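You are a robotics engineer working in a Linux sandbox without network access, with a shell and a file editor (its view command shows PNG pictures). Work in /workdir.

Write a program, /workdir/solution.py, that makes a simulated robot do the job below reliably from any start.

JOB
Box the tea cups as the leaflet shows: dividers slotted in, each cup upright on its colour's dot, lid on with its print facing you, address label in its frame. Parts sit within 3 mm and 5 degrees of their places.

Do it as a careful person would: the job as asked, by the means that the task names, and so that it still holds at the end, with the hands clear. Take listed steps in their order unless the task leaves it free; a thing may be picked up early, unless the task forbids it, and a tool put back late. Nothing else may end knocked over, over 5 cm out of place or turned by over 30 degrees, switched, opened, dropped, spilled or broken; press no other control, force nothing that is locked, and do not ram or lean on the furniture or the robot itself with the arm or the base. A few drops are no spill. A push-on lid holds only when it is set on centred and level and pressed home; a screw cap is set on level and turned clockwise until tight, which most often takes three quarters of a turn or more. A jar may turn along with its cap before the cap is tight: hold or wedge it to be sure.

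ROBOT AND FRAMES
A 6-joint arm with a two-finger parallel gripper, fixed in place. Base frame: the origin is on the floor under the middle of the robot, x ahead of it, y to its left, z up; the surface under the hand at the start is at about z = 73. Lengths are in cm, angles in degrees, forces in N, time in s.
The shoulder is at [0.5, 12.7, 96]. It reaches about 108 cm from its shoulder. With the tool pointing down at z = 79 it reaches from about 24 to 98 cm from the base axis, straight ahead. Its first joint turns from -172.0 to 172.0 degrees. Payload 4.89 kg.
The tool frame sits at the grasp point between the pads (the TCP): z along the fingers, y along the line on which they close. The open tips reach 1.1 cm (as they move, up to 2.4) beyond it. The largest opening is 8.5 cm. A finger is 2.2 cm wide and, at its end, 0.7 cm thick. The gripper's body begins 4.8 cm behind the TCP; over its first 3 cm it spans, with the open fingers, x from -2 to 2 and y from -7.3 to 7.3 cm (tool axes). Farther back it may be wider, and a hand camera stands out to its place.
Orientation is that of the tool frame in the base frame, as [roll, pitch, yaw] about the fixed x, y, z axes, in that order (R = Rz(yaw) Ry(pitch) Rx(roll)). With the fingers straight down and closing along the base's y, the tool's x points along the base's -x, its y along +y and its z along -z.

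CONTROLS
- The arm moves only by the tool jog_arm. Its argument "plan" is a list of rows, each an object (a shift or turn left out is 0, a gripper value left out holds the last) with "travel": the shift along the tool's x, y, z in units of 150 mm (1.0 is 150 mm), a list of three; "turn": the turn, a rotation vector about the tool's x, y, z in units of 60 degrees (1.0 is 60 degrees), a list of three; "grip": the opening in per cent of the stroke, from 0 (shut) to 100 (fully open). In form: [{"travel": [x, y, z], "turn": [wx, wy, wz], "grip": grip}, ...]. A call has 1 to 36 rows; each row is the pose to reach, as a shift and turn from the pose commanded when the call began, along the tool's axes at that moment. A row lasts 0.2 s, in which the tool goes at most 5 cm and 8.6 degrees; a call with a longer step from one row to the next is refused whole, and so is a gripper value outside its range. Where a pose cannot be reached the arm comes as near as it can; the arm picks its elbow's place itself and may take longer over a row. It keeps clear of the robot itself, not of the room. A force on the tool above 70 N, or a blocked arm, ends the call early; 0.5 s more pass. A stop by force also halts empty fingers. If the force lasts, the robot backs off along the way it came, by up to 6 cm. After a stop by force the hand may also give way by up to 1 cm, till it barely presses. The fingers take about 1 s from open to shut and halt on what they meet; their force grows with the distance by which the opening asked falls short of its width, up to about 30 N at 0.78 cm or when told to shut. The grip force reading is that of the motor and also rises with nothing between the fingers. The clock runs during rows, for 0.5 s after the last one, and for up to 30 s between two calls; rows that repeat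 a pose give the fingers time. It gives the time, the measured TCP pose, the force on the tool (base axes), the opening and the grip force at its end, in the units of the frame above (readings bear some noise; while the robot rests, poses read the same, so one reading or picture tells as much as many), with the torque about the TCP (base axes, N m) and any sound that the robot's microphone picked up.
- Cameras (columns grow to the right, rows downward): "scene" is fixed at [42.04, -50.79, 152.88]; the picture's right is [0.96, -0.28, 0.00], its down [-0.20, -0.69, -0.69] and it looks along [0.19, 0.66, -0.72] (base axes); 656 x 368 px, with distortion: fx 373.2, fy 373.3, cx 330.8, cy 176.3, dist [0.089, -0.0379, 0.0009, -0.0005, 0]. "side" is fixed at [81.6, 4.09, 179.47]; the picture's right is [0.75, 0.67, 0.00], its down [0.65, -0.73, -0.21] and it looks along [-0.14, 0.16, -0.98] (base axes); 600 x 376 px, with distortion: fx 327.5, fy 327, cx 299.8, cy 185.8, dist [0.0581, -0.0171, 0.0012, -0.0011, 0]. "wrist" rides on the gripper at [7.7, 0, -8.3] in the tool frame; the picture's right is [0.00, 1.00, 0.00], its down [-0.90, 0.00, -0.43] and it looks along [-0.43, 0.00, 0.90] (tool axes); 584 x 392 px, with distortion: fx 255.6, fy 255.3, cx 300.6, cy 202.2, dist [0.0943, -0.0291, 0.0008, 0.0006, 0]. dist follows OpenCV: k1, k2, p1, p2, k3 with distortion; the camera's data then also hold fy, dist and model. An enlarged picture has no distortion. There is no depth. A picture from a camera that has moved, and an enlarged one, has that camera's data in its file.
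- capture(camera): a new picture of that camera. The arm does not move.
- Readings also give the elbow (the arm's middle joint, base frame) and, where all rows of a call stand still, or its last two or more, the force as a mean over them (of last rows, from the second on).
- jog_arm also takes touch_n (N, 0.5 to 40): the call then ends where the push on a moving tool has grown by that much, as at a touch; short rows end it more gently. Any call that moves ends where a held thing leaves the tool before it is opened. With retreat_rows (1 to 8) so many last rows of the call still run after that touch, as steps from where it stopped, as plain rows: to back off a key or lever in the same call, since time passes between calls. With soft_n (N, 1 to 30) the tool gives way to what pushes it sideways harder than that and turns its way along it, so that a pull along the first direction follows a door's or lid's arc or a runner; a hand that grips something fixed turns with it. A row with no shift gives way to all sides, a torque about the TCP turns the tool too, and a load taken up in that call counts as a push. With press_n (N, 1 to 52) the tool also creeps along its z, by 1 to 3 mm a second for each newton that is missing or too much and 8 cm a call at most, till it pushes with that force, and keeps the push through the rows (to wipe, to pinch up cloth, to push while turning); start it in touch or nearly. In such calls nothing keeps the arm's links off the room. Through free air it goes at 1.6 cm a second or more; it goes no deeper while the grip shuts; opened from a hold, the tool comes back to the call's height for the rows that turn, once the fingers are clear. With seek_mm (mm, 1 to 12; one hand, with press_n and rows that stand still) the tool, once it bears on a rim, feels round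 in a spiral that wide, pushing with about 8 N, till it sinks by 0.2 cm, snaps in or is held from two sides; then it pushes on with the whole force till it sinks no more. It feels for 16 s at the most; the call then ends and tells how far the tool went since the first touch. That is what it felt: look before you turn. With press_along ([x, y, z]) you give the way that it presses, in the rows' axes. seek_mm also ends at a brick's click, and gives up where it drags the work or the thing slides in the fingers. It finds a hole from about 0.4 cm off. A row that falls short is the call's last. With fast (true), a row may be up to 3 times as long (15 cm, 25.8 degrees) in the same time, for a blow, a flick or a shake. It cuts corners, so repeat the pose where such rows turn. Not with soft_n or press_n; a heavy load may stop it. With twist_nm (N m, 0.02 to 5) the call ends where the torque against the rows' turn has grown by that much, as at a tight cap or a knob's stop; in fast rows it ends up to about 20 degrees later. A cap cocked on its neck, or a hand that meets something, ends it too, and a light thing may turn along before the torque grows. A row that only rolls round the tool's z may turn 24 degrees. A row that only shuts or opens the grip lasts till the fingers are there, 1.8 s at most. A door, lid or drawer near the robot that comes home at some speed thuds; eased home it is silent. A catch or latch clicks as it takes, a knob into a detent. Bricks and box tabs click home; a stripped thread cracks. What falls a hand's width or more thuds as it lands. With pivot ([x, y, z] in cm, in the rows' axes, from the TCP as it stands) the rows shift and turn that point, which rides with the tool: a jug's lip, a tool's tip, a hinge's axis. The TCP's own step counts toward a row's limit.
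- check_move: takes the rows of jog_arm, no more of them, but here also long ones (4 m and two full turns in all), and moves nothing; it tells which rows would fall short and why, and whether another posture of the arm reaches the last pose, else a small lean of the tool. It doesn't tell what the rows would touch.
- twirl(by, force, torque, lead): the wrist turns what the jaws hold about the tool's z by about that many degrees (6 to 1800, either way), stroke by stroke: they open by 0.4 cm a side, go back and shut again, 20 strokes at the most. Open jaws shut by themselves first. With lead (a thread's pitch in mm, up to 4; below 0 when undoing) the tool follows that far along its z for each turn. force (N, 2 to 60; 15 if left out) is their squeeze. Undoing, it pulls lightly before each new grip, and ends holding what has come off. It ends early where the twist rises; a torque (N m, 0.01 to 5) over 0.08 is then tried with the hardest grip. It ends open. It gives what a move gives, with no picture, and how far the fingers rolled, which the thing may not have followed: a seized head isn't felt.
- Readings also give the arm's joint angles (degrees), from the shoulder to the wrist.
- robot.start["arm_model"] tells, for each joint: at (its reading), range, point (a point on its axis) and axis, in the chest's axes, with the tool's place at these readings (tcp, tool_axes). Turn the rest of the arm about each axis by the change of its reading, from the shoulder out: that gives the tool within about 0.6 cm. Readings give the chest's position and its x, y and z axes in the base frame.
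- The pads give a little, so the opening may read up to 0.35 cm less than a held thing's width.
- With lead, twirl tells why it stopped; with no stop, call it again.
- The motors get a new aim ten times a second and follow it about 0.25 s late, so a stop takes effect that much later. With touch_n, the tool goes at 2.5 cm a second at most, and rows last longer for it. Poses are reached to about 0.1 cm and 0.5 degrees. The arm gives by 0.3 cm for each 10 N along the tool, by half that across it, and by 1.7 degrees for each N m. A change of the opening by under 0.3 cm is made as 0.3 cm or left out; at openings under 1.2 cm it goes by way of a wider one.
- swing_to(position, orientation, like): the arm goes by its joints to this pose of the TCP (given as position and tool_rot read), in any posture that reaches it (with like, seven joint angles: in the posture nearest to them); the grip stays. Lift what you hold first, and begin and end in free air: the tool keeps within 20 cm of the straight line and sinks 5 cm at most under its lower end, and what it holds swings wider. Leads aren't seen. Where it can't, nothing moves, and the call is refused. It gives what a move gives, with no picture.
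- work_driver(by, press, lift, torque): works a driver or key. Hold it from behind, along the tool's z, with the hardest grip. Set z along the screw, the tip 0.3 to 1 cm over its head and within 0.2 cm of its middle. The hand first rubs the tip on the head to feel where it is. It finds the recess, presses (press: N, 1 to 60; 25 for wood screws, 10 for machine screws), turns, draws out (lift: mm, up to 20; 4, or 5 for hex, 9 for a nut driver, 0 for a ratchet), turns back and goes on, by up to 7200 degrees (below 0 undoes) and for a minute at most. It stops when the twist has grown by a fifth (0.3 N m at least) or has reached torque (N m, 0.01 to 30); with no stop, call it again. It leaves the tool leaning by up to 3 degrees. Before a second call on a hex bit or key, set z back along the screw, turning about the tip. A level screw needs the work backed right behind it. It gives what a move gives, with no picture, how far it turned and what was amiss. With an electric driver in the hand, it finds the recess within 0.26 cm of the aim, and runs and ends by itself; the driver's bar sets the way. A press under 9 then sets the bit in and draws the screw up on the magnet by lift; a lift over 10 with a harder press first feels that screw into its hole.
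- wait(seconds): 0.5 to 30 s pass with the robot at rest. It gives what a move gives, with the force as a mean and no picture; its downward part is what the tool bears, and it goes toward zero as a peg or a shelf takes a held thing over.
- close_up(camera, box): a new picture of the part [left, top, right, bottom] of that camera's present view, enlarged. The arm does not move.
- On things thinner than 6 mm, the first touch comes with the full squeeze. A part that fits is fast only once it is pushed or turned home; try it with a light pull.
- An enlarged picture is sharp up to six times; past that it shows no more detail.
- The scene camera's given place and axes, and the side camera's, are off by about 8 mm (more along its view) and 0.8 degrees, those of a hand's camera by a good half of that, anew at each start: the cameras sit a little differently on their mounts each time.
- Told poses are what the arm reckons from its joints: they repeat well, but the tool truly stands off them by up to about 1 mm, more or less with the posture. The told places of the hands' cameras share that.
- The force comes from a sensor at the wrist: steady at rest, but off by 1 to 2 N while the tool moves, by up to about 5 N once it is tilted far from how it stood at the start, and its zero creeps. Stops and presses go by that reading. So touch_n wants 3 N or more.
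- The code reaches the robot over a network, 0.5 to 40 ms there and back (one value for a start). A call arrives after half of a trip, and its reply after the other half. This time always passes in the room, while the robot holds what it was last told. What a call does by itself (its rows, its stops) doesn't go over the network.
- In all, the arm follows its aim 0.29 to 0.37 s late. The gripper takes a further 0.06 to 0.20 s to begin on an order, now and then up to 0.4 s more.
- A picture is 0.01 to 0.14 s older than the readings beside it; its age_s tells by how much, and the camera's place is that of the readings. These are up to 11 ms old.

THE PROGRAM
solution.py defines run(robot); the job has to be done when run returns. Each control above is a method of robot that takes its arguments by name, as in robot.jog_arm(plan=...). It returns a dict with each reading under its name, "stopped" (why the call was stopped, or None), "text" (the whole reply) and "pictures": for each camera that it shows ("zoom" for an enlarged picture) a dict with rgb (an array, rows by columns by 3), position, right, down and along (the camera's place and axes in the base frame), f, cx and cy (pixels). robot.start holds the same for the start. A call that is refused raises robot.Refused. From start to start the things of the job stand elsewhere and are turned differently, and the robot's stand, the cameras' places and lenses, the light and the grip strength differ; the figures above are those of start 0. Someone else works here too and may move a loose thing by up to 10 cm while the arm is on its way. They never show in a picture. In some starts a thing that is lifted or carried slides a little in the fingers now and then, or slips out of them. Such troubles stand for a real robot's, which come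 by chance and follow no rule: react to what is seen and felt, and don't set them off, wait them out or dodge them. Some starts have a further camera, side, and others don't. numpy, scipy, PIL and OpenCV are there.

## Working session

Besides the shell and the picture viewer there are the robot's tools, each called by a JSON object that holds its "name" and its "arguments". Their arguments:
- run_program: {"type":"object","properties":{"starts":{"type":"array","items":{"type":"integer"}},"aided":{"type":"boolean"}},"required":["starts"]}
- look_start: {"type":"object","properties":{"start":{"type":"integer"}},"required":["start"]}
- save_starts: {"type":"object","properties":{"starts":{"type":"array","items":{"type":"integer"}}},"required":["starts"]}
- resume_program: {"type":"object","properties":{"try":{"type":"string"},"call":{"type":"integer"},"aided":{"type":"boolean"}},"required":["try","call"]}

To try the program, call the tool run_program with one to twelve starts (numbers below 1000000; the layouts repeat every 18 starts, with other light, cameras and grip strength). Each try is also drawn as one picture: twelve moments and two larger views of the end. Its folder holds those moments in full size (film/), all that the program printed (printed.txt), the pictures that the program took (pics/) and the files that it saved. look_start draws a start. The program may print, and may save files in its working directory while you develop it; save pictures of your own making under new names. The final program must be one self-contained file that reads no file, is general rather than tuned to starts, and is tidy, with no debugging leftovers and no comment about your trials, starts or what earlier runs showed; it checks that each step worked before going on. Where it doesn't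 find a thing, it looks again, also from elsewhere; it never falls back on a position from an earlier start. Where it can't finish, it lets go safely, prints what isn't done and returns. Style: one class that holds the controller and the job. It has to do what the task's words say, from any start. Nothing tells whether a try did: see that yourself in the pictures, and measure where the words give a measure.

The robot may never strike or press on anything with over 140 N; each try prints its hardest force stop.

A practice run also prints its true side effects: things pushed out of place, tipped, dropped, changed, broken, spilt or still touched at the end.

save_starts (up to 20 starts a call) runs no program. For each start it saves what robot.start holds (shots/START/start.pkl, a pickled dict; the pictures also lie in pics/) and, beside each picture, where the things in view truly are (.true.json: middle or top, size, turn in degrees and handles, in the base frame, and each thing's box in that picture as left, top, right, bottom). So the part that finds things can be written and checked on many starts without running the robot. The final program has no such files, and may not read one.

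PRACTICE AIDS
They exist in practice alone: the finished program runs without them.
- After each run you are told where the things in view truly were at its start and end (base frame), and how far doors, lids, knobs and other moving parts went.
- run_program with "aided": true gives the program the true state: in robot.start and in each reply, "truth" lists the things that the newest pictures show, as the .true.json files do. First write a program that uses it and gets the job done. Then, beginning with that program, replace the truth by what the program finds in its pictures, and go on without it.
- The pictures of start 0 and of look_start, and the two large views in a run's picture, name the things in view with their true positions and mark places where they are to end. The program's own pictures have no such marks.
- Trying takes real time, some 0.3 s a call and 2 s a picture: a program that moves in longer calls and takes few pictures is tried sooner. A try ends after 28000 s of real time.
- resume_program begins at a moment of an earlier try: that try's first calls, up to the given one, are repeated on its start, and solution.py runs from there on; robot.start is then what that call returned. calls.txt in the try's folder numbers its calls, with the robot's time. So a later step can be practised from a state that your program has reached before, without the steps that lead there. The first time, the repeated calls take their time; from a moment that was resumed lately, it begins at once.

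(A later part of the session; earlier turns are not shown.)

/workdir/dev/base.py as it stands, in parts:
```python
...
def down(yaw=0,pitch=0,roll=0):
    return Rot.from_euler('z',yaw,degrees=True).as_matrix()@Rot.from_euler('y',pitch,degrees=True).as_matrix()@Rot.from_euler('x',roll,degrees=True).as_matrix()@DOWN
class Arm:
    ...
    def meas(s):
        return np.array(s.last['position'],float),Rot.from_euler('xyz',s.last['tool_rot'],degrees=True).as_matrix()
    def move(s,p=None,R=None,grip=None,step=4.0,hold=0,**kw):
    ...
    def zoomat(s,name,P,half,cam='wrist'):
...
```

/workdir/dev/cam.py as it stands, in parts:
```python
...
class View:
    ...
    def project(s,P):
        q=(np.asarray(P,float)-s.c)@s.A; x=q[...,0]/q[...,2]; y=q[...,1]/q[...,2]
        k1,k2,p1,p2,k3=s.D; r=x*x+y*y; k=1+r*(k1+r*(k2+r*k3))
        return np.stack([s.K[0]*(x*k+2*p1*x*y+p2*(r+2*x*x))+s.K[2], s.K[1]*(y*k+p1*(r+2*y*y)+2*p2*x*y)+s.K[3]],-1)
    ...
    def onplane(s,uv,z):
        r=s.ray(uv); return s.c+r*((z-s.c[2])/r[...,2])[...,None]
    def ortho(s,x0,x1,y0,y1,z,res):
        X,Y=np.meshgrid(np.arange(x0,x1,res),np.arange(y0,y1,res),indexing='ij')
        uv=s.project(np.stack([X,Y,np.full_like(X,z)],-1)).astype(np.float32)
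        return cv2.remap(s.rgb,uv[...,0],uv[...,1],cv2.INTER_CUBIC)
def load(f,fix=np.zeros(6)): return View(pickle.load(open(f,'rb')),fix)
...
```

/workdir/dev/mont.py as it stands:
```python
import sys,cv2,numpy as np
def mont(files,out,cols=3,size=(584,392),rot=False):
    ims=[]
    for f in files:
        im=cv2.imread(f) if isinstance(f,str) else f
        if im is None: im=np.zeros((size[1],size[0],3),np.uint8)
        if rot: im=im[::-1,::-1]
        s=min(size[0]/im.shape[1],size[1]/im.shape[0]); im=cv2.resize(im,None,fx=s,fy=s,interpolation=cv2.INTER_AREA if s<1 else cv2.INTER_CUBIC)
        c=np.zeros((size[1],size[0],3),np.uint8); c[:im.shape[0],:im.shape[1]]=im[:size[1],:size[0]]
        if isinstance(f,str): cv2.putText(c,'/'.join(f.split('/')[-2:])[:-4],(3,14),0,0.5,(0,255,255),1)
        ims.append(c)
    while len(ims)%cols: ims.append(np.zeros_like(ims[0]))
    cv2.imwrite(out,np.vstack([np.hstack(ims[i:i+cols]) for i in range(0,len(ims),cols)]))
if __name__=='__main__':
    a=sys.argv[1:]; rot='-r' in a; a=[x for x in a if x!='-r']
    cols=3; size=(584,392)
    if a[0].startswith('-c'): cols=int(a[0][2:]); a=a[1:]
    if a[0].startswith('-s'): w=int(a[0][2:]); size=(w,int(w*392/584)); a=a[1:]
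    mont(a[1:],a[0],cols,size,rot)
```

View /workdir/v/a.png

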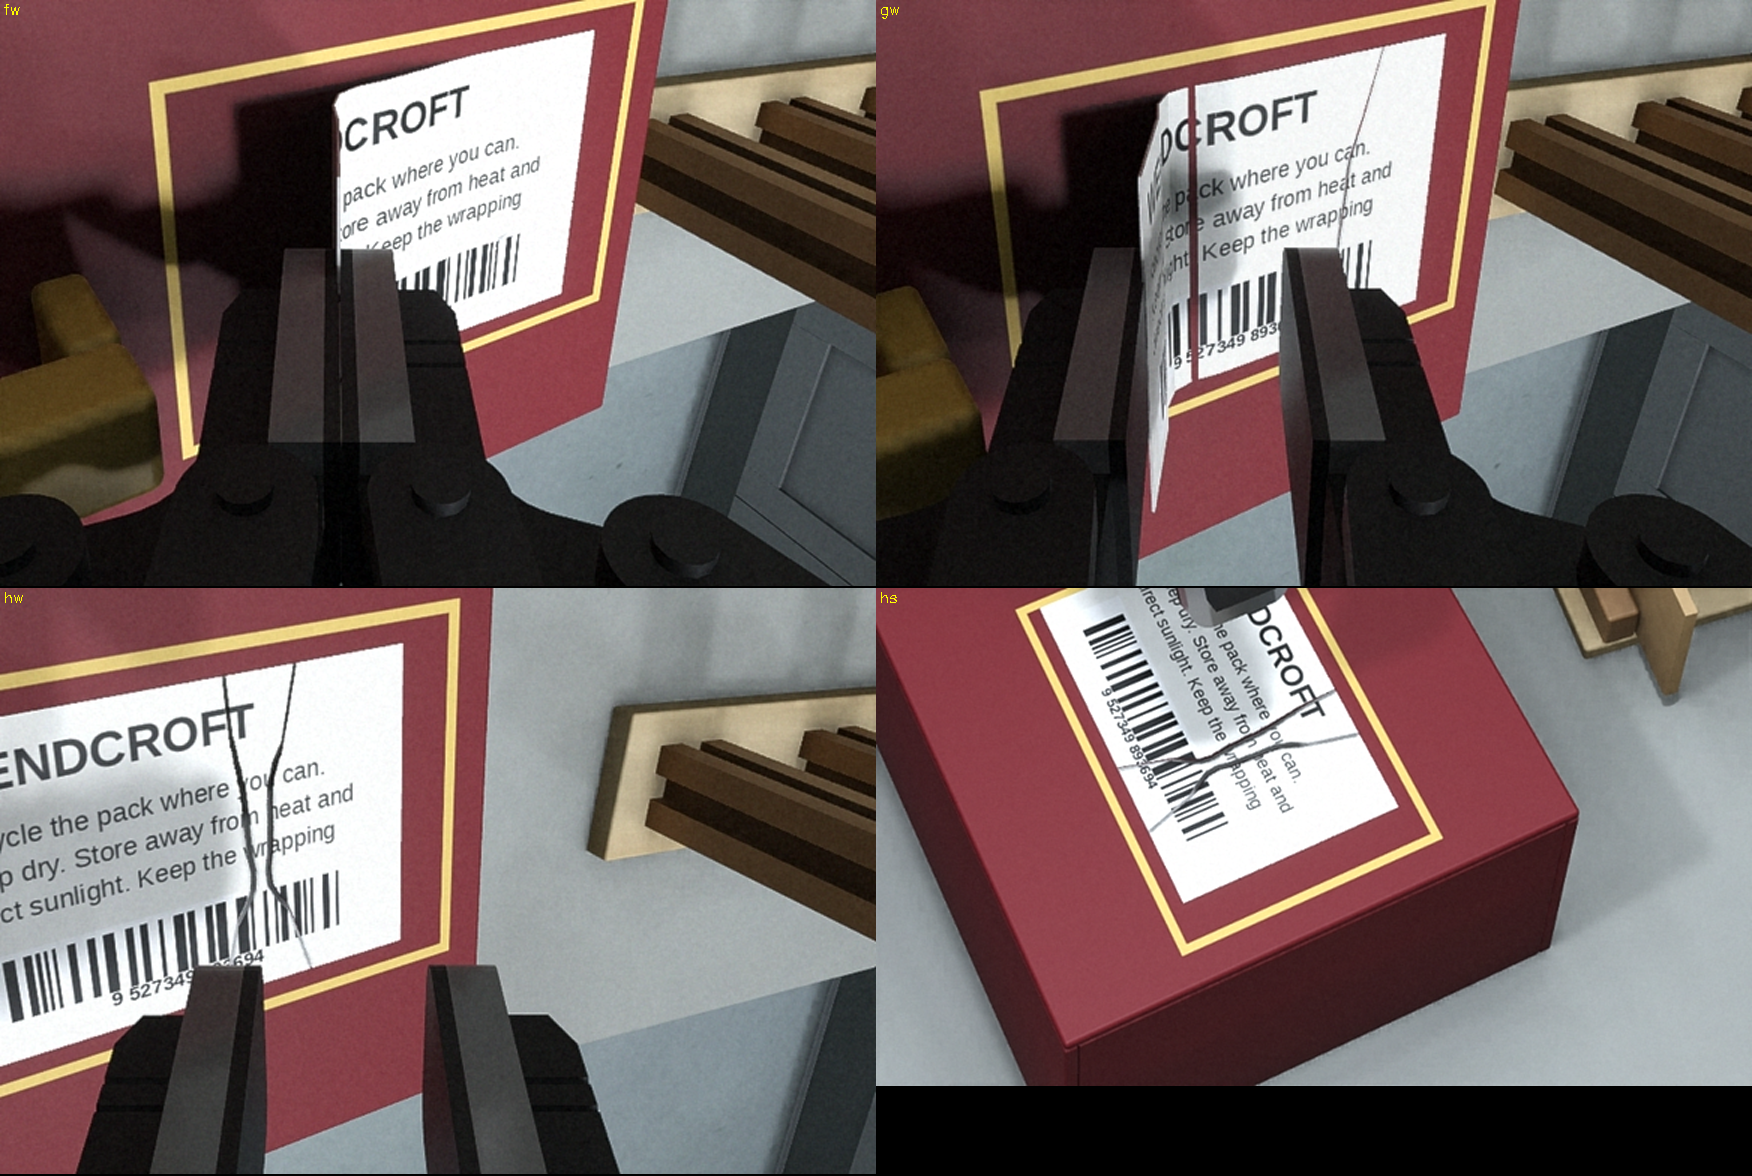

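```bash
cd /workdir; cat dev/base.py > solution.py; cat >> solution.py <<'EOF'
def run(robot):
    a=Arm(robot)
    import builtins
    P=builtins.print
    def rep(tag,T,R):
        p,Rm=a.meas(); print('##',tag,np.round(p-T,2),np.round(Rot.from_matrix(Rm@R.T).as_rotvec(degrees=True),2),a.last['ft_force'],a.last['t'])
    R=down(90); T=np.array([72,12,90.])
    a.move([72,12,100],R)
    for rep_i in range(2):
        a.move(T+[3,2,4],R); a.move(T,R); rep('arrive',T,R)
        for i in range(2): a.last=robot.wait(seconds=1); rep('wait',T,R)
        for i in range(2): a.move(T,R); rep('null',T,R)
        for i in range(4):
            p,Rm=a.meas(); a.move(a.p+T-p,R@Rm.T@a.R); rep('fix',T,R)
        for i in range(4):
            a.move(a.p+[0,0,-.5]); rep('down',T+[0,0,-.5*(i+1)],R)
    for i in range(6):
        a.move(a.p+[.03,0,0]); rep('x+',T,R)
    for i in range(6):
        a.move(a.p+[-.03,0,0]); rep('x-',T,R)
    r=robot.check_move(plan=[dict(travel=[0,3,0],turn=[0,0,0])]); print(r)
    r=robot.jog_arm(plan=[dict(travel=[0,0,.1*k]) for k in (1,2)],touch_n=4); print(r)
    r=robot.wait(seconds=.5); print(r)
EOF
```

```text
(no output)
```

{"name": "run_program", "arguments": {"starts": [0]}}

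```text
start 0: the program ran to its end; ended at 43 s after 44 calls; force stops 0; side effects: none; picture: runs/007_start0/film.png
truly, at the start (base frame, cm): long divider middle [55.0, 18.0, 75.5], turned -90.0 degrees; short divider middle [67.5, -12.0, 75.5], turned -90.0 degrees; short divider middle [72.0, -12.0, 75.5], turned -90.0 degrees; short divider middle [76.5, -12.0, 75.5], turned -90.0 degrees; short divider middle [81.0, -12.0, 75.5], turned -90.0 degrees; blue tea cup middle [61.6, 8.8, 76.1], turned 17.0 degrees; green tea cup middle [62.6, 32.5, 76.1], turned -168.0 degrees; yellow tea cup middle [60.2, 24.6, 76.1], turned 45.0 degrees; red tea cup middle [54.4, 36.4, 76.1], turned -79.0 degrees; white tea cup middle [67.7, 50.1, 76.1], turned 64.0 degrees; yellow tea cup middle [71.0, 30.6, 76.1], turned 104.0 degrees; red tea cup middle [48.1, 27.6, 76.1], turned -131.0 degrees; white tea cup middle [88.9, 45.8, 76.1], turned -142.0 degrees; blue tea cup middle [59.2, 45.9, 76.1], turned 154.0 degrees; green tea cup middle [80.8, 34.0, 76.1], turned -167.0 degrees; gift box lid middle [55.2, -13.0, 77.8], turned -84.0 degrees
truly, at the end (base frame, cm): long divider middle [55.0, 18.0, 75.5], turned -90.0 degrees; short divider middle [67.5, -12.0, 75.5], turned -90.0 degrees; short divider middle [72.0, -12.0, 75.5], turned -90.0 degrees; short divider middle [76.5, -12.0, 75.5], turned -90.0 degrees; short divider middle [81.0, -12.0, 75.5], turned -90.0 degrees; blue tea cup middle [61.6, 8.8, 76.1], turned 17.0 degrees; green tea cup middle [62.6, 32.5, 76.1], turned -168.0 degrees; yellow tea cup middle [60.2, 24.6, 76.1], turned 45.0 degrees; red tea cup middle [54.4, 36.4, 76.1], turned -79.0 degrees; white tea cup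 middle [67.7, 50.1, 76.1], turned 64.0 degrees; yellow tea cup middle [71.0, 30.6, 76.1], turned 104.0 degrees; red tea cup middle [48.1, 27.6, 76.1], turned -131.0 degrees; white tea cup middle [88.9, 45.8, 76.1], turned -142.0 degrees; blue tea cup middle [59.2, 45.9, 76.1], turned 154.0 degrees; green tea cup middle [80.8, 34.0, 76.1], turned -167.0 degrees; gift box lid middle [55.2, -13.0, 77.8], turned -84.0 degrees
72.06 12.   87.99] -> [72.08, 11.93, 87.98] [179.9, 0.0, -90.1] [1.2, 0.3, 0.2] 8.51 0.0 None []
## x- [ 0.08 -0.07 -2.02] [ 0.   0.1 -0.1] [1.2, 0.3, 0.2] 37.1
move [72.03 12.   87.99] -> [71.97, 11.94, 87.99] [179.9, 0.0, -90.1] [1.2, 0.4, -0.4] 8.51 0.0 None []
## x- [-0.03 -0.06 -2.01] [ 0.   0.1 -0.1] [1.2, 0.4, -0.4] 38.0
move [72.   12.   87.99] -> [71.98, 11.94, 87.98] [179.9, 0.0, -90.1] [1.5, 0.5, -0.2] 8.51 0.1 None []
## x- [-0.02 -0.06 -2.02] [ 0.   0.1 -0.1] [1.5, 0.5, -0.2] 38.8
move [71.97 12.   87.99] -> [71.98, 11.94, 87.98] [179.9, 0.0, -90.1] [1.5, 0.5, -0.9] 8.51 0.1 None []
## x- [-0.02 -0.06 -2.02] [ 0.   0.1 -0.1] [1.5, 0.5, -0.9] 39.6
{'stopped': None, 'text': 'every row is in reach', 'every row is in reach': '', 'pictures': {}}
{'stopped': None, 'text': "t: 41.5\nposition: [71.94, 11.98, 85.02]\ntool_rot: [179.8, 0.0, -90.1]\nft_force: [1.0, 0.0, -0.1]\nmoment: [0.01, 0.14, 0.01]\nopening: 8.51\nfinger_force: 0.1\njoint angles: [-1.2, 33.5, 0.0, 91.1, 124.4, 90.0, -91.2]\nelbow: [29.39, 0.19, 131.51]\njoints allow a turn about the tool's z of: [260.0, -80.0]\nchest position: [0.01, -0.01, 96.0]\nchest axes: [[1.0, 0.0, 0.0], [0.0, 1.0, 0.0], [0.0, 0.0, 1.0]]", 't': 41.5, 'position': [71.94, 11.98, 85.02], 'tool_rot': [179.8, 0.0, -90.1], 'ft_force': [1.0, 0.0, -0.1], 'moment': [0.01, 0.14, 0.01], 'opening': 8.51, 'finger_force':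 0.1, 'joint angles': [-1.2, 33.5, 0.0, 91.1, 124.4, 90.0, -91.2], 'elbow': [29.39, 0.19, 131.51], "joints allow a turn about the tool's z of": [260.0, -80.0], 'chest position': [0.01, -0.01, 96.0], 'chest axes': [[1.0, 0.0, 0.0], [0.0, 1.0, 0.0], [0.0, 0.0, 1.0]], 'pictures': {}}
{'stopped': None, 'text': 't: 42.5\nposition: [71.94, 11.98, 85.04]\ntool_rot: [179.9, 0.0, -90.1]\nft_force: [1.2, -0.2, 0.2]\nmean force: [1.14, -0.06, 0.21]\nmoment: [0.04, 0.15, 0.01]\nopening: 8.51\nfinger_force: 0.0\njoint angles: [-1.2, 33.5, 0.0, 91.1, 124.4, 90.0, -91.2]\nelbow: [29.39, 0.19, 131.51]\nchest position: [0.01, -0.01, 96.0]\nchest axes: [[1.0, 0.0, 0.0], [0.0, 1.0, 0.0], [0.0, 0.0, 1.0]]', 't': 42.5, 'position': [71.94, 11.98, 85.04], 'tool_rot': [179.9, 0.0, -90.1], 'ft_force': [1.2, -0.2, 0.2], 'mean force': [1.14, -0.06, 0.21], 'moment': [0.04, 0.15, 0.01], 'opening': 8.51, 'finger_force': 0.0, 'joint angles': [-1.2, 33.5, 0.0, 91.1, 124.4, 90.0, -91.2], 'elbow': [29.39, 0.19, 131.51], 'chest position': [0.01, -0.01, 96.0], 'chest axes': [[1.0, 0.0, 0.0], [0.0, 1.0, 0.0], [0.0, 0.0, 1.0]], 'pictures': {}}
```

```bash
cd /workdir; grep -v '^move' runs/007_start0/printed.txt | cut -c1-900
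```

```text
## arrive [-0.01 -0.03  0.01] [-0.  -0.  -0.1] [0.9, 0.6, 0.7] 5.1
## wait [-0.01 -0.01  0.  ] [ 0.   0.1 -0.1] [1.2, 0.7, 0.2] 6.6
## wait [-0.02 -0.01  0.  ] [ 0.   0.1 -0.1] [1.3, 0.7, 0.3] 8.1
## null [-0.01 -0.01  0.  ] [ 0.   0.1 -0.1] [1.1, 0.7, 0.2] 9.0
## null [-0.01 -0.01  0.  ] [ 0.   0.1 -0.1] [1.5, 0.9, 0.1] 9.8
## fix [-0.01 -0.01  0.  ] [ 0.   0.1 -0.1] [1.4, 0.9, 0.7] 10.6
## fix [-0.02 -0.01  0.  ] [ 0.   0.1 -0.1] [1.4, 0.7, 0.2] 11.4
## fix [ 0.05 -0.04  0.  ] [-0.2 -0.3  0.4] [1.4, 0.7, -0.1] 12.3
## fix [-0.03 -0.04 -0.01] [ 0.   0.1 -0.1] [1.0, 0.4, -0.7] 13.1
## down [-0.04 -0.01 -0.05] [ 0.   0.2 -0.1] [1.2, 0.4, 0.6] 13.9
## down [-0.02 -0.02  0.04] [ 0.   0.1 -0.1] [1.0, -0.1, -0.3] 14.7
## down [-0.04 -0.01  0.02] [ 0.   0.1 -0.1] [1.0, 0.5, 0.8] 15.6
## down [-0.04 -0.01  0.03] [ 0.   0.2 -0.1] [0.0, 0.5, -0.3] 16.4
## arrive [ 0.   -0.03  0.01] [-0.  -0.  -0.1] [1.4, 0.4, 0.0] 18.4
## wait [ 0.01 -0.06 -0.03] [ 0.   0.1 -0.1] [1.5, 0.2, 0.0] 19.9
## wait [ 0.01 -0.06 -0.03] [ 0.   0.1 -0.1] [1.6, 0.1, -0.2] 21.5
## null [ 0.01 -0.06 -0.03] [ 0.   0.1 -0.1] [1.3, 0.3, 0.1] 22.3
## null [ 0.01 -0.06 -0.03] [ 0.   0.1 -0.1] [1.5, -0.2, -0.1] 23.1
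## fix [ 0.01 -0.06 -0.03] [ 0.   0.1 -0.1] [1.6, 0.2, 0.1] 23.9
## fix [0.01 0.06 0.09] [ 0.   0.1 -0.1] [1.3, 0.6, -0.7] 24.8
## fix [ 0.    0.06 -0.02] [-0.2 -0.4  0.4] [1.1, 0.7, -0.5] 25.6
## fix [-0.03 -0.04 -0.02] [ 0.   0.1 -0.1] [0.9, 0.7, 0.1] 26.4
## down [-0.04 -0.05 -0.07] [ 0.   0.2 -0.1] [1.3, 0.4, 0.1] 27.2
## down [-0.01 -0.05  0.  ] [ 0.   0.1 -0.1] [0.9, -0.6, 0.1] 28.1
## down [-0.02 -0.06 -0.01] [ 0.   0.2 -0.1] [1.1, 0.6, -0.2] 28.9
## down [-0.04 -0.04 -0.03] [ 0.   0.2 -0.1] [1.5, 0.4, 0.5] 29.7
## x+ [-0.04 -0.04 -2.02] [ 0.   0.1 -0.1] [1.4, 0.3, 0.3] 30.6
## x+ [-0.04 -0.04 -2.02] [ 0.   0.1 -0.1] [1.4, 0.1, 0.4] 31.4
## x+ [-0.04 -0.04 -2.02] [ 0.   0.1 -0.1] [1.2, 0.4, 0.4] 32.2
## x+ [ 0.09 -0.07 -2.03] [ 0.   0.2 -0.1] [0.7, 0.0, -0.1] 33.0
## x+ [ 0.08 -0.07 -2.02] [ 0.   0.1 -0.1] [0.6, 0.5, 0.0] 33.8
## x+ [ 0.08 -0.07 -2.02] [ 0.   0.1 -0.1] [1.3, 0.5, 0.0] 34.7
## x- [ 0.08 -0.07 -2.02] [ 0.   0.1 -0.1] [1.0, 0.0, -0.1] 35.5
## x- [ 0.08 -0.07 -2.02] [ 0.   0.1 -0.1] [1.0, 0.6, 0.0] 36.3
## x- [ 0.08 -0.07 -2.02] [ 0.   0.1 -0.1] [1.2, 0.3, 0.2] 37.1
## x- [-0.03 -0.06 -2.01] [ 0.   0.1 -0.1] [1.2, 0.4, -0.4] 38.0
## x- [-0.02 -0.06 -2.02] [ 0.   0.1 -0.1] [1.5, 0.5, -0.2] 38.8
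## x- [-0.02 -0.06 -2.02] [ 0.   0.1 -0.1] [1.5, 0.5, -0.9] 39.6
{'stopped': None, 'text': 'every row is in reach', 'every row is in reach': '', 'pictures': {}}
{'stopped': None, 'text': "t: 41.5\nposition: [71.94, 11.98, 85.02]\ntool_rot: [179.8, 0.0, -90.1]\nft_force: [1.0, 0.0, -0.1]\nmoment: [0.01, 0.14, 0.01]\nopening: 8.51\nfinger_force: 0.1\njoint angles: [-1.2, 33.5, 0.0, 91.1, 124.4, 90.0, -91.2]\nelbow: [29.39, 0.19, 131.51]\njoints allow a turn about the tool's z of: [260.0, -80.0]\nchest position: [0.01, -0.01, 96.0]\nchest axes: [[1.0, 0.0, 0.0], [0.0, 1.0, 0.0], [0.0, 0.0, 1.0]]", 't': 41.5, 'position': [71.94, 11.98, 85.02], 'tool_rot': [179.8, 0.0, -90.1], 'ft_force': [1.0, 0.0, -0.1], 'moment': [0.01, 0.14, 0.01], 'opening': 8.51, 'finger_force': 0.1, 'joint angles': [-1.2, 33.5, 0.0, 91.1, 124.4, 90.0, -91.2], 'elbow': [29.39, 0.19, 131.51], "joints allow a turn about the tool's z of": [260.0, -80.0], 'chest position': [0.01, -0.01, 96.0], 'chest axes': [[1.0, 0.0, 0.0], [0.0, 1.0, 0.0], [0.0, 0.0, 1.0]], 'pictures': {}}
{'stopped': None, 'text': 't: 42.5\nposition: [71.94, 11.98, 85.04]\ntool_rot: [179.9, 0.0, -90.1]\nft_force: [1.2, -0.2, 0.2]\nmean force: [1.14, -0.06, 0.21]\nmoment: [0.04, 0.15, 0.01]\nopening: 8.51\nfinger_force: 0.0\njoint angles: [-1.2, 33.5, 0.0, 91.1, 124.4, 90.0, -91.2]\nelbow: [29.39, 0.19, 131.51]\nchest position: [0.01, -0.01, 96.0]\nchest axes: [[1.0, 0.0, 0.0], [0.0, 1.0, 0.0], [0.0, 0.0, 1.0]]', 't': 42.5, 'position': [71.94, 11.98, 85.04], 'tool_rot': [179.9, 0.0, -90.1], 'ft_force': [1.2, -0.2, 0.2], 'mean force': [1.14, -0.06, 0.21], 'moment': [0.04, 0.15, 0.01], 'opening': 8.51, 'finger_force': 0.0, 'joint angles': [-1.2, 33.5, 0.0, 91.1, 124.4, 90.0, -91.2], 'elbow': [29.39, 0.19, 131.51], 'chest position': [0.01, -0.01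, 96.0], 'chest axes': [[1.0, 0.0, 0.0], [0.0, 1.0, 0.0], [0.0, 0.0, 1.0]], 'pictures': {}}
```

```bash
cd /workdir; cat > dev/m3.py <<'EOF'
import sys; sys.path.insert(0,'/workdir/dev')
from meas import *
v=load(d+'shutz.pkl',fix); p=np.array(v.pic['tcp']); R=Rot.from_euler('xyz',v.pic['rot'],degrees=True).as_matrix()
print('cam in tool',(R.T@(v.c-p)).round(3))
im=v.rgb[...,::-1].copy(); im=(255*(im/255.)**.6).astype(np.uint8)
for q in [(1.1,0,2.4),(1.1,0,-1.35),(1.1,.75,2.4),(1.1,-.75,2.4),(1.1,.75,-1.35),(1.1,-.75,-1.35)]:
    uv=v.project(p+R@q); print(q,uv.round(1)); cv2.circle(im,tuple(int(round(x)) for x in uv),2,(0,0,255),-1)
g=v.rgb.astype(float).sum(2)
for row in (115,295): 
    pr=g[row-5:row+5].mean(0); e=np.abs(np.gradient(ndi.gaussian_filter1d(pr,1))); pk=[i for i in range(235,390) if e[i]==e[i-3:i+4].max() and e[i]>2]; print(row,pk)
# leaflet corners
V=[load(d+f'box{k}.pkl',fix) for k in range(15)]
a=load('/workdir/runs/002_start0/leaf2.pkl',fix); b=load('/workdir/runs/002_start0/leaf.pkl',fix)
print(a.onplane(np.array([[88.,132],[398,126]]),73.2))
cv2.imwrite('/workdir/v/t.png',im)
mont(['/workdir/v/t.png','/workdir/runs/002_start0/leaf.png',d+'shut_scene.png'],'/workdir/v/a.png')
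EOF
python3 dev/m3.py
```

```text
cam in tool [ 6.997 -0.055 -7.966]
(1.1, 0, 2.4) [303.8  76.8]
(1.1, 0, -1.35) [306.4 297.7]
(1.1, 0.75, 2.4) [367.6  76.6]
(1.1, -0.75, 2.4) [239.9  77. ]
(1.1, 0.75, -1.35) [395.6 297.5]
(1.1, -0.75, -1.35) [217.3 297.9]
115 [259, 301, 315, 325, 331, 360, 373, 382]
295 [246, 260, 301, 319, 357, 378]
[[ 84.68020128 -16.63576623  73.2       ]
 [ 83.59401122  26.18996671  73.2       ]]
```

View /workdir/v/a.png

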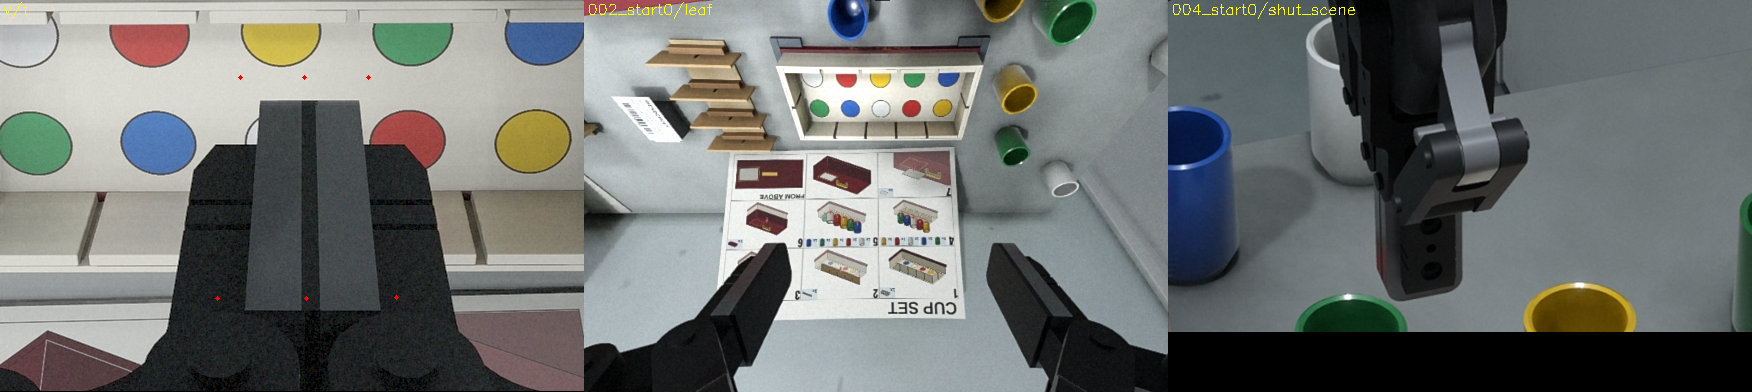

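```bash
cd /workdir; python3 - <<'EOF'
import sys; sys.path.insert(0,'/workdir/dev')
from meas import *
b=load('/workdir/runs/002_start0/leaf.pkl',fix)
for z in (88,90,92,94,96):
    P=b.onplane(np.array([[138.,320],[382,317]]),z); print(z,P.round(1).tolist(),np.linalg.norm(P[0]-P[1]).round(1))
# leaflet foot relative to the box over layouts, drawn on side pictures
import json
ims=[]
for i in range(18):
    s=pickle.load(open(f'shots/{i}/start.pkl','rb')); T=json.load(open(f'shots/{i}/pics/000_side.true.json'))['things']+json.load(open(f'shots/{i}/pics/000_scene.true.json'))['things']
    L=[t for t in T if t['name']=='long divider'][0]['centre']; bx,by=L[0]+17.5,L[1]-6
    v=View(s['pictures']['side']); o=v.ortho(bx-35,bx+35,by-60,by+50,73,.2)[...,::-1].copy()
    for q in [(12.2,-28.6),(11.1,14.2),(0,0),(-.1,-35.1)]: cv2.circle(o,(int((q[1]+60)/.2),int((q[0]+35)/.2)),3,(255,0,255),-1)
    ims.append(o)
mont(ims,'v/a.png',4,(480,306))
EOF
```

```text
88 [[140.4, -38.6, 88.0], [139.8, 38.3, 88.0]] 76.9
90 [[133.1, -34.4, 90.0], [132.6, 36.2, 90.0]] 70.6
92 [[125.8, -30.1, 92.0], [125.3, 34.1, 92.0]] 64.2
94 [[118.5, -25.9, 94.0], [118.1, 32.0, 94.0]] 57.8
96 [[111.2, -21.6, 96.0], [110.9, 29.9, 96.0]] 51.5
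```

View /workdir/v/a.png

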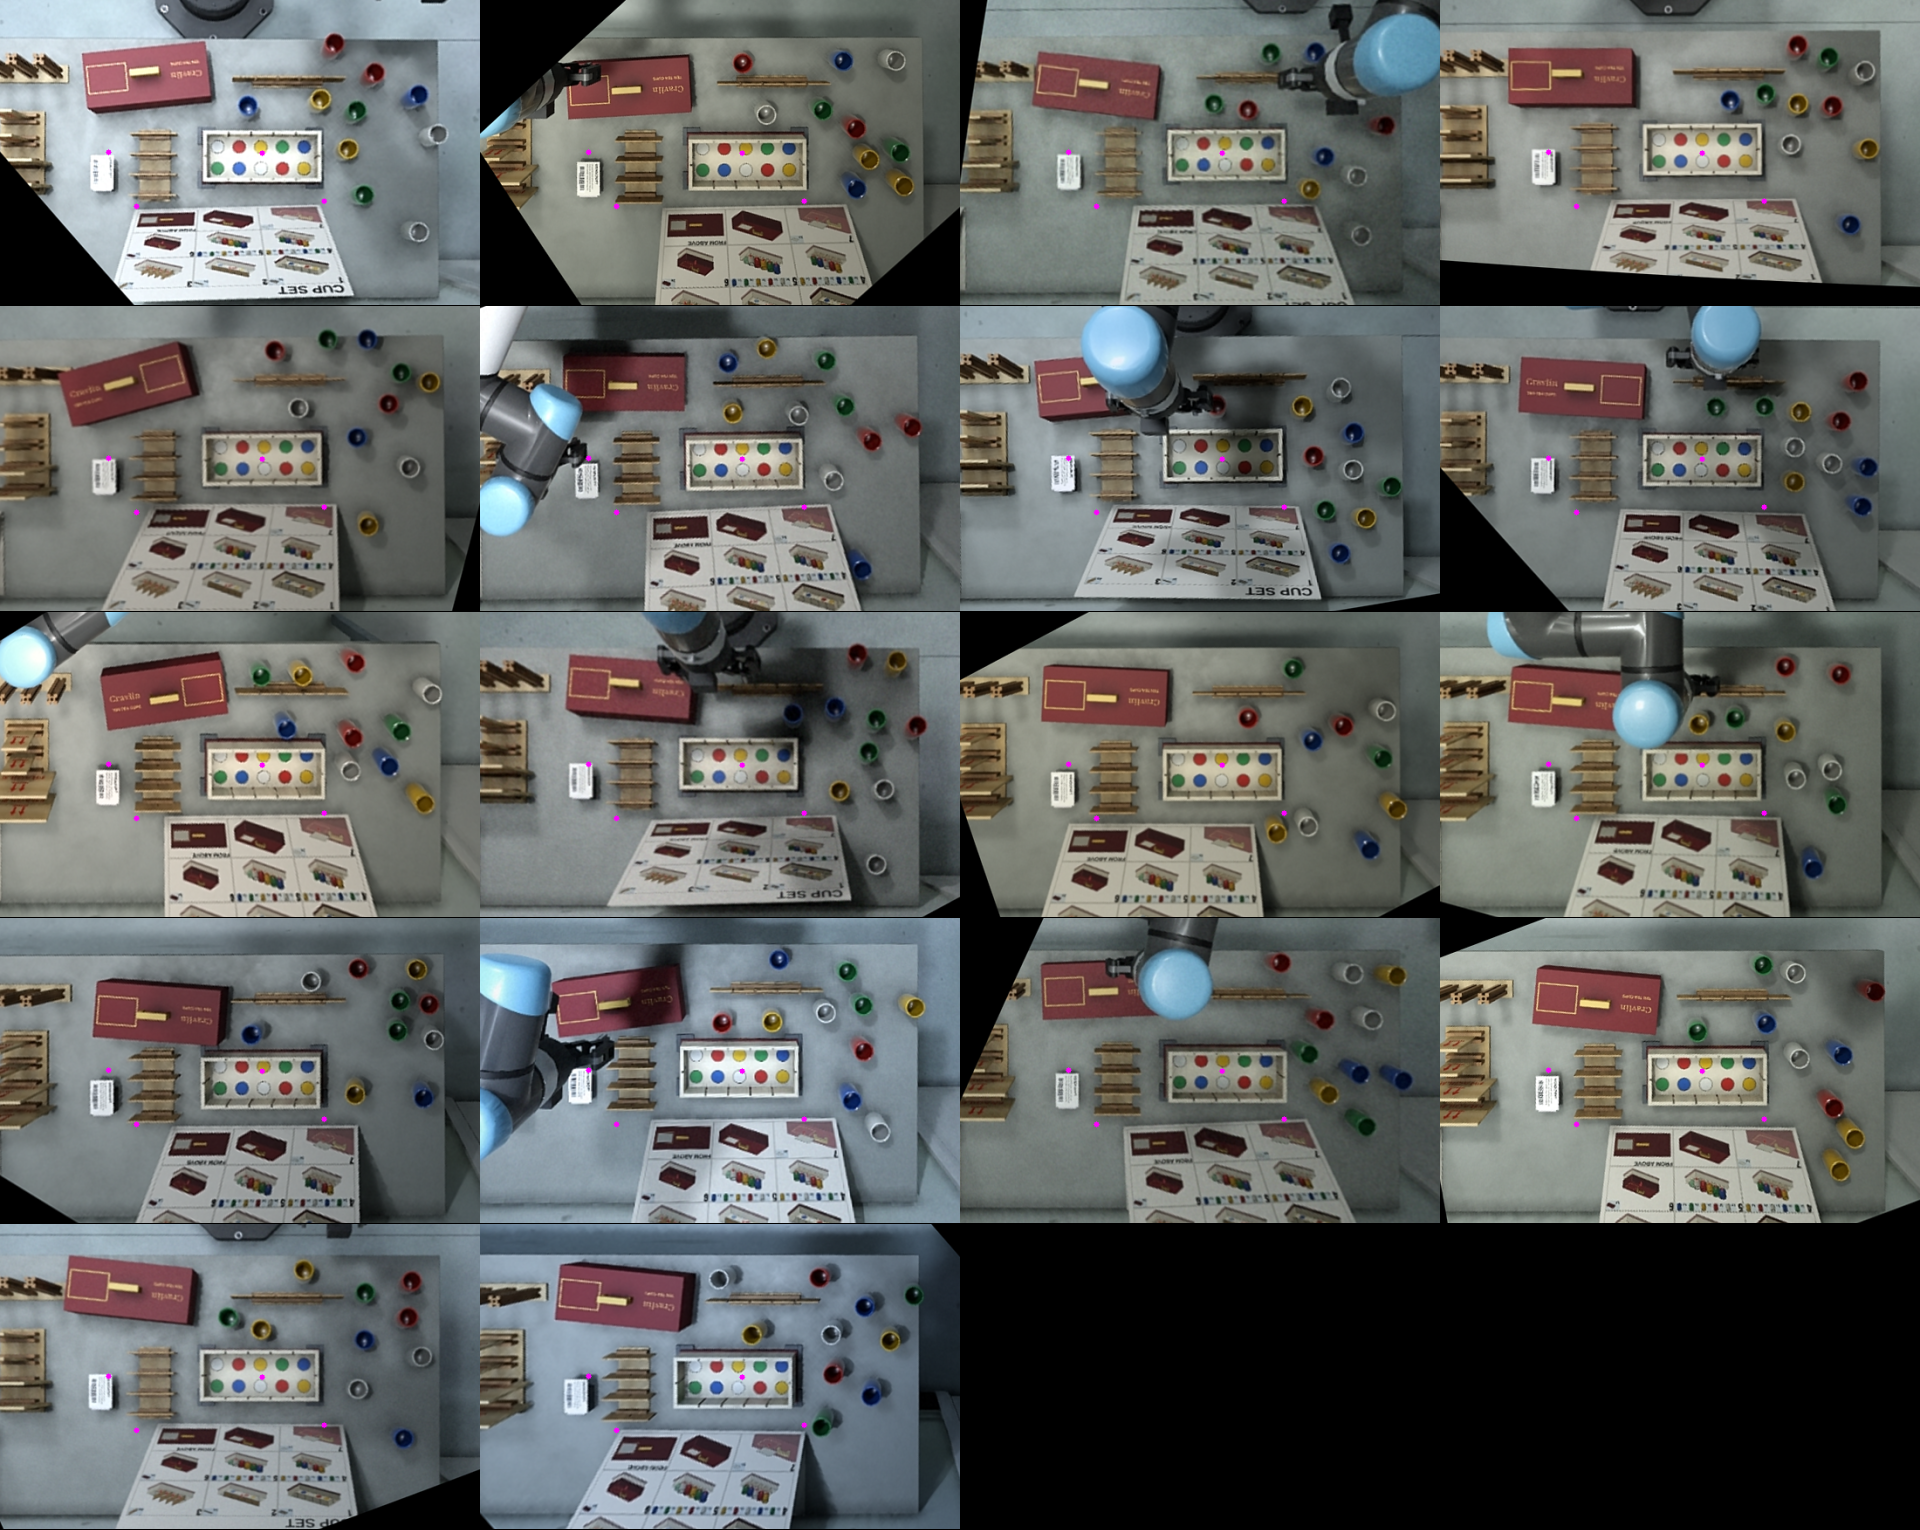

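```bash
cd /workdir; cat dev/base.py > solution.py; cat >> solution.py <<'EOF'
def run(robot):
    a=Arm(robot)
    try: print(open('/workdir/dev/fix0.npy','rb').read()[:6])
    except Exception as e: print('noread',e)
    a.move([60,-5,112],down())
    c=robot.start['pictures']['scene']['position']; P=np.array([62,-8,108.])
    los=P+[0,4,8]-c; los/=np.linalg.norm(los); z=np.array([0,0,-1.]); z-=los*(z@los); z/=np.linalg.norm(z)
    R=np.array([-los,np.cross(z,-los),z]).T
    a.move(P,R)
    for g in (100,65,47,20,0):
        a.move(grip=g,hold=6); a.zoomat(f'y{g}',P-z*7,22,'scene')
    a.move(P,R@Rot.from_euler('z',-90,degrees=True).as_matrix(),hold=2); a.zoomat('x0',P-z*9,26,'scene')
EOF
```

```text
(no output)
```

{"name": "run_program", "arguments": {"starts": [0]}}

```text
start 0: the program ran to its end; ended at 21 s after 14 calls; force stops 0; side effects: none; picture: runs/008_start0/film.png
truly, at the start (base frame, cm): long divider middle [55.0, 18.0, 75.5], turned -90.0 degrees; short divider middle [67.5, -12.0, 75.5], turned -90.0 degrees; short divider middle [72.0, -12.0, 75.5], turned -90.0 degrees; short divider middle [76.5, -12.0, 75.5], turned -90.0 degrees; short divider middle [81.0, -12.0, 75.5], turned -90.0 degrees; blue tea cup middle [61.6, 8.8, 76.1], turned 17.0 degrees; green tea cup middle [62.6, 32.5, 76.1], turned -168.0 degrees; yellow tea cup middle [60.2, 24.6, 76.1], turned 45.0 degrees; red tea cup middle [54.4, 36.4, 76.1], turned -79.0 degrees; white tea cup middle [67.7, 50.1, 76.1], turned 64.0 degrees; yellow tea cup middle [71.0, 30.6, 76.1], turned 104.0 degrees; red tea cup middle [48.1, 27.6, 76.1], turned -131.0 degrees; white tea cup middle [88.9, 45.8, 76.1], turned -142.0 degrees; blue tea cup middle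 [59.2, 45.9, 76.1], turned 154.0 degrees; green tea cup middle [80.8, 34.0, 76.1], turned -167.0 degrees; gift box lid middle [55.2, -13.0, 77.8], turned -84.0 degrees
truly, at the end (base frame, cm): long divider middle [55.0, 18.0, 75.5], turned -90.0 degrees; short divider middle [67.5, -12.0, 75.5], turned -90.0 degrees; short divider middle [72.0, -12.0, 75.5], turned -90.0 degrees; short divider middle [76.5, -12.0, 75.5], turned -90.0 degrees; short divider middle [81.0, -12.0, 75.5], turned -90.0 degrees; blue tea cup middle [61.6, 8.8, 76.1], turned 17.0 degrees; green tea cup middle [62.6, 32.5, 76.1], turned -168.0 degrees; yellow tea cup middle [60.2, 24.6, 76.1], turned 45.0 degrees; red tea cup middle [54.4, 36.4, 76.1], turned -79.0 degrees; white tea cup middle [67.7, 50.1, 76.1], turned 64.0 degrees; yellow tea cup middle [71.0, 30.6, 76.1], turned 104.0 degrees; red tea cup middle [48.1, 27.6, 76.1], turned -131.0 degrees; white tea cup middle [88.9, 45.8, 76.1], turned -142.0 degrees; blue tea cup middle [59.2, 45.9, 76.1], turned 154.0 degrees; green tea cup middle [80.8, 34.0, 76.1], turned -167.0 degrees; gift box lid middle [55.2, -13.0, 77.8], turned -84.0 degrees
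b'\x93NUMPY'
move [ 60.  -5. 112.] -> [59.97, -5.11, 112.01] [179.8, 0.0, -179.9] [0.9, 0.8, -0.7] 8.51 0.0 None []
move [ 62.  -8. 108.] -> [62.01, -8.05, 107.99] [179.9, -35.8, -113.0] [-1.9, 0.3, -2.0] 8.51 0.0 None []
move [ 62.  -8. 108.] -> [62.0, -8.04, 107.99] [180.0, -35.8, -113.1] [-1.9, -0.6, -2.3] 8.51 0.1 None []
move [ 62.  -8. 108.] -> [62.0, -8.04, 107.99] [180.0, -35.8, -113.1] [-2.1, -0.5, -2.2] 5.52 0.1 None []
move [ 62.  -8. 108.] -> [62.0, -8.04, 107.99] [-180.0, -35.8, -113.2] [-2.1, -0.6, -2.3] 4.03 0.0 None []
move [ 62.  -8. 108.] -> [62.0, -8.04, 107.99] [180.0, -35.8, -113.1] [-1.9, -0.5, -2.5] 1.73 0.0 None []
move [ 62.  -8. 108.] -> [62.0, -8.04, 107.99] [180.0, -35.8, -113.2] [-2.2, -0.4, -2.2] 0.0 22.1 None []
move [ 62.  -8. 108.] -> [62.02, -8.05, 108.0] [144.0, -0.1, -23.3] [-1.3, -0.8, -2.3] 0.0 21.9 None []
```

```bash
cd /workdir; python3 - <<'EOF'
import sys; sys.path.insert(0,'/workdir/dev')
from meas import *
ims=[]
for n,ax in [('y65',1),('y0',1),('x0',0)]:
    v=load(f'runs/008_start0/{n}.pkl'); p=np.array(v.pic['tcp']); R=Rot.from_euler('xyz',v.pic['rot'],degrees=True).as_matrix()
    res=.04; U,Z=np.meshgrid(np.arange(-12,12,res),np.arange(-24,5,res)); P=p+U[...,None]*R[:,ax]+Z[...,None]*R[:,2]
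    uv=v.project(P).astype(np.float32); o=cv2.remap(v.rgb,uv[...,0],uv[...,1],cv2.INTER_CUBIC)[...,::-1]; o=(255*(o/255.)**.6).astype(np.uint8)
    for u in range(-12,12,2): cv2.line(o,(int((u+12)/res),0),(int((u+12)/res),999),(0,160,160),1); cv2.putText(o,str(u),(int((u+12)/res),12),0,.4,(0,255,255))
    for z in range(-24,5,2): cv2.line(o,(0,int((z+24)/res)),(999,int((z+24)/res)),(0,160,160),1); cv2.putText(o,str(z),(0,int((z+24)/res)),0,.4,(0,255,255))
    ims.append(o)
cv2.imwrite('v/a.png',np.hstack(ims))
EOF
```

```text
(no output)
```

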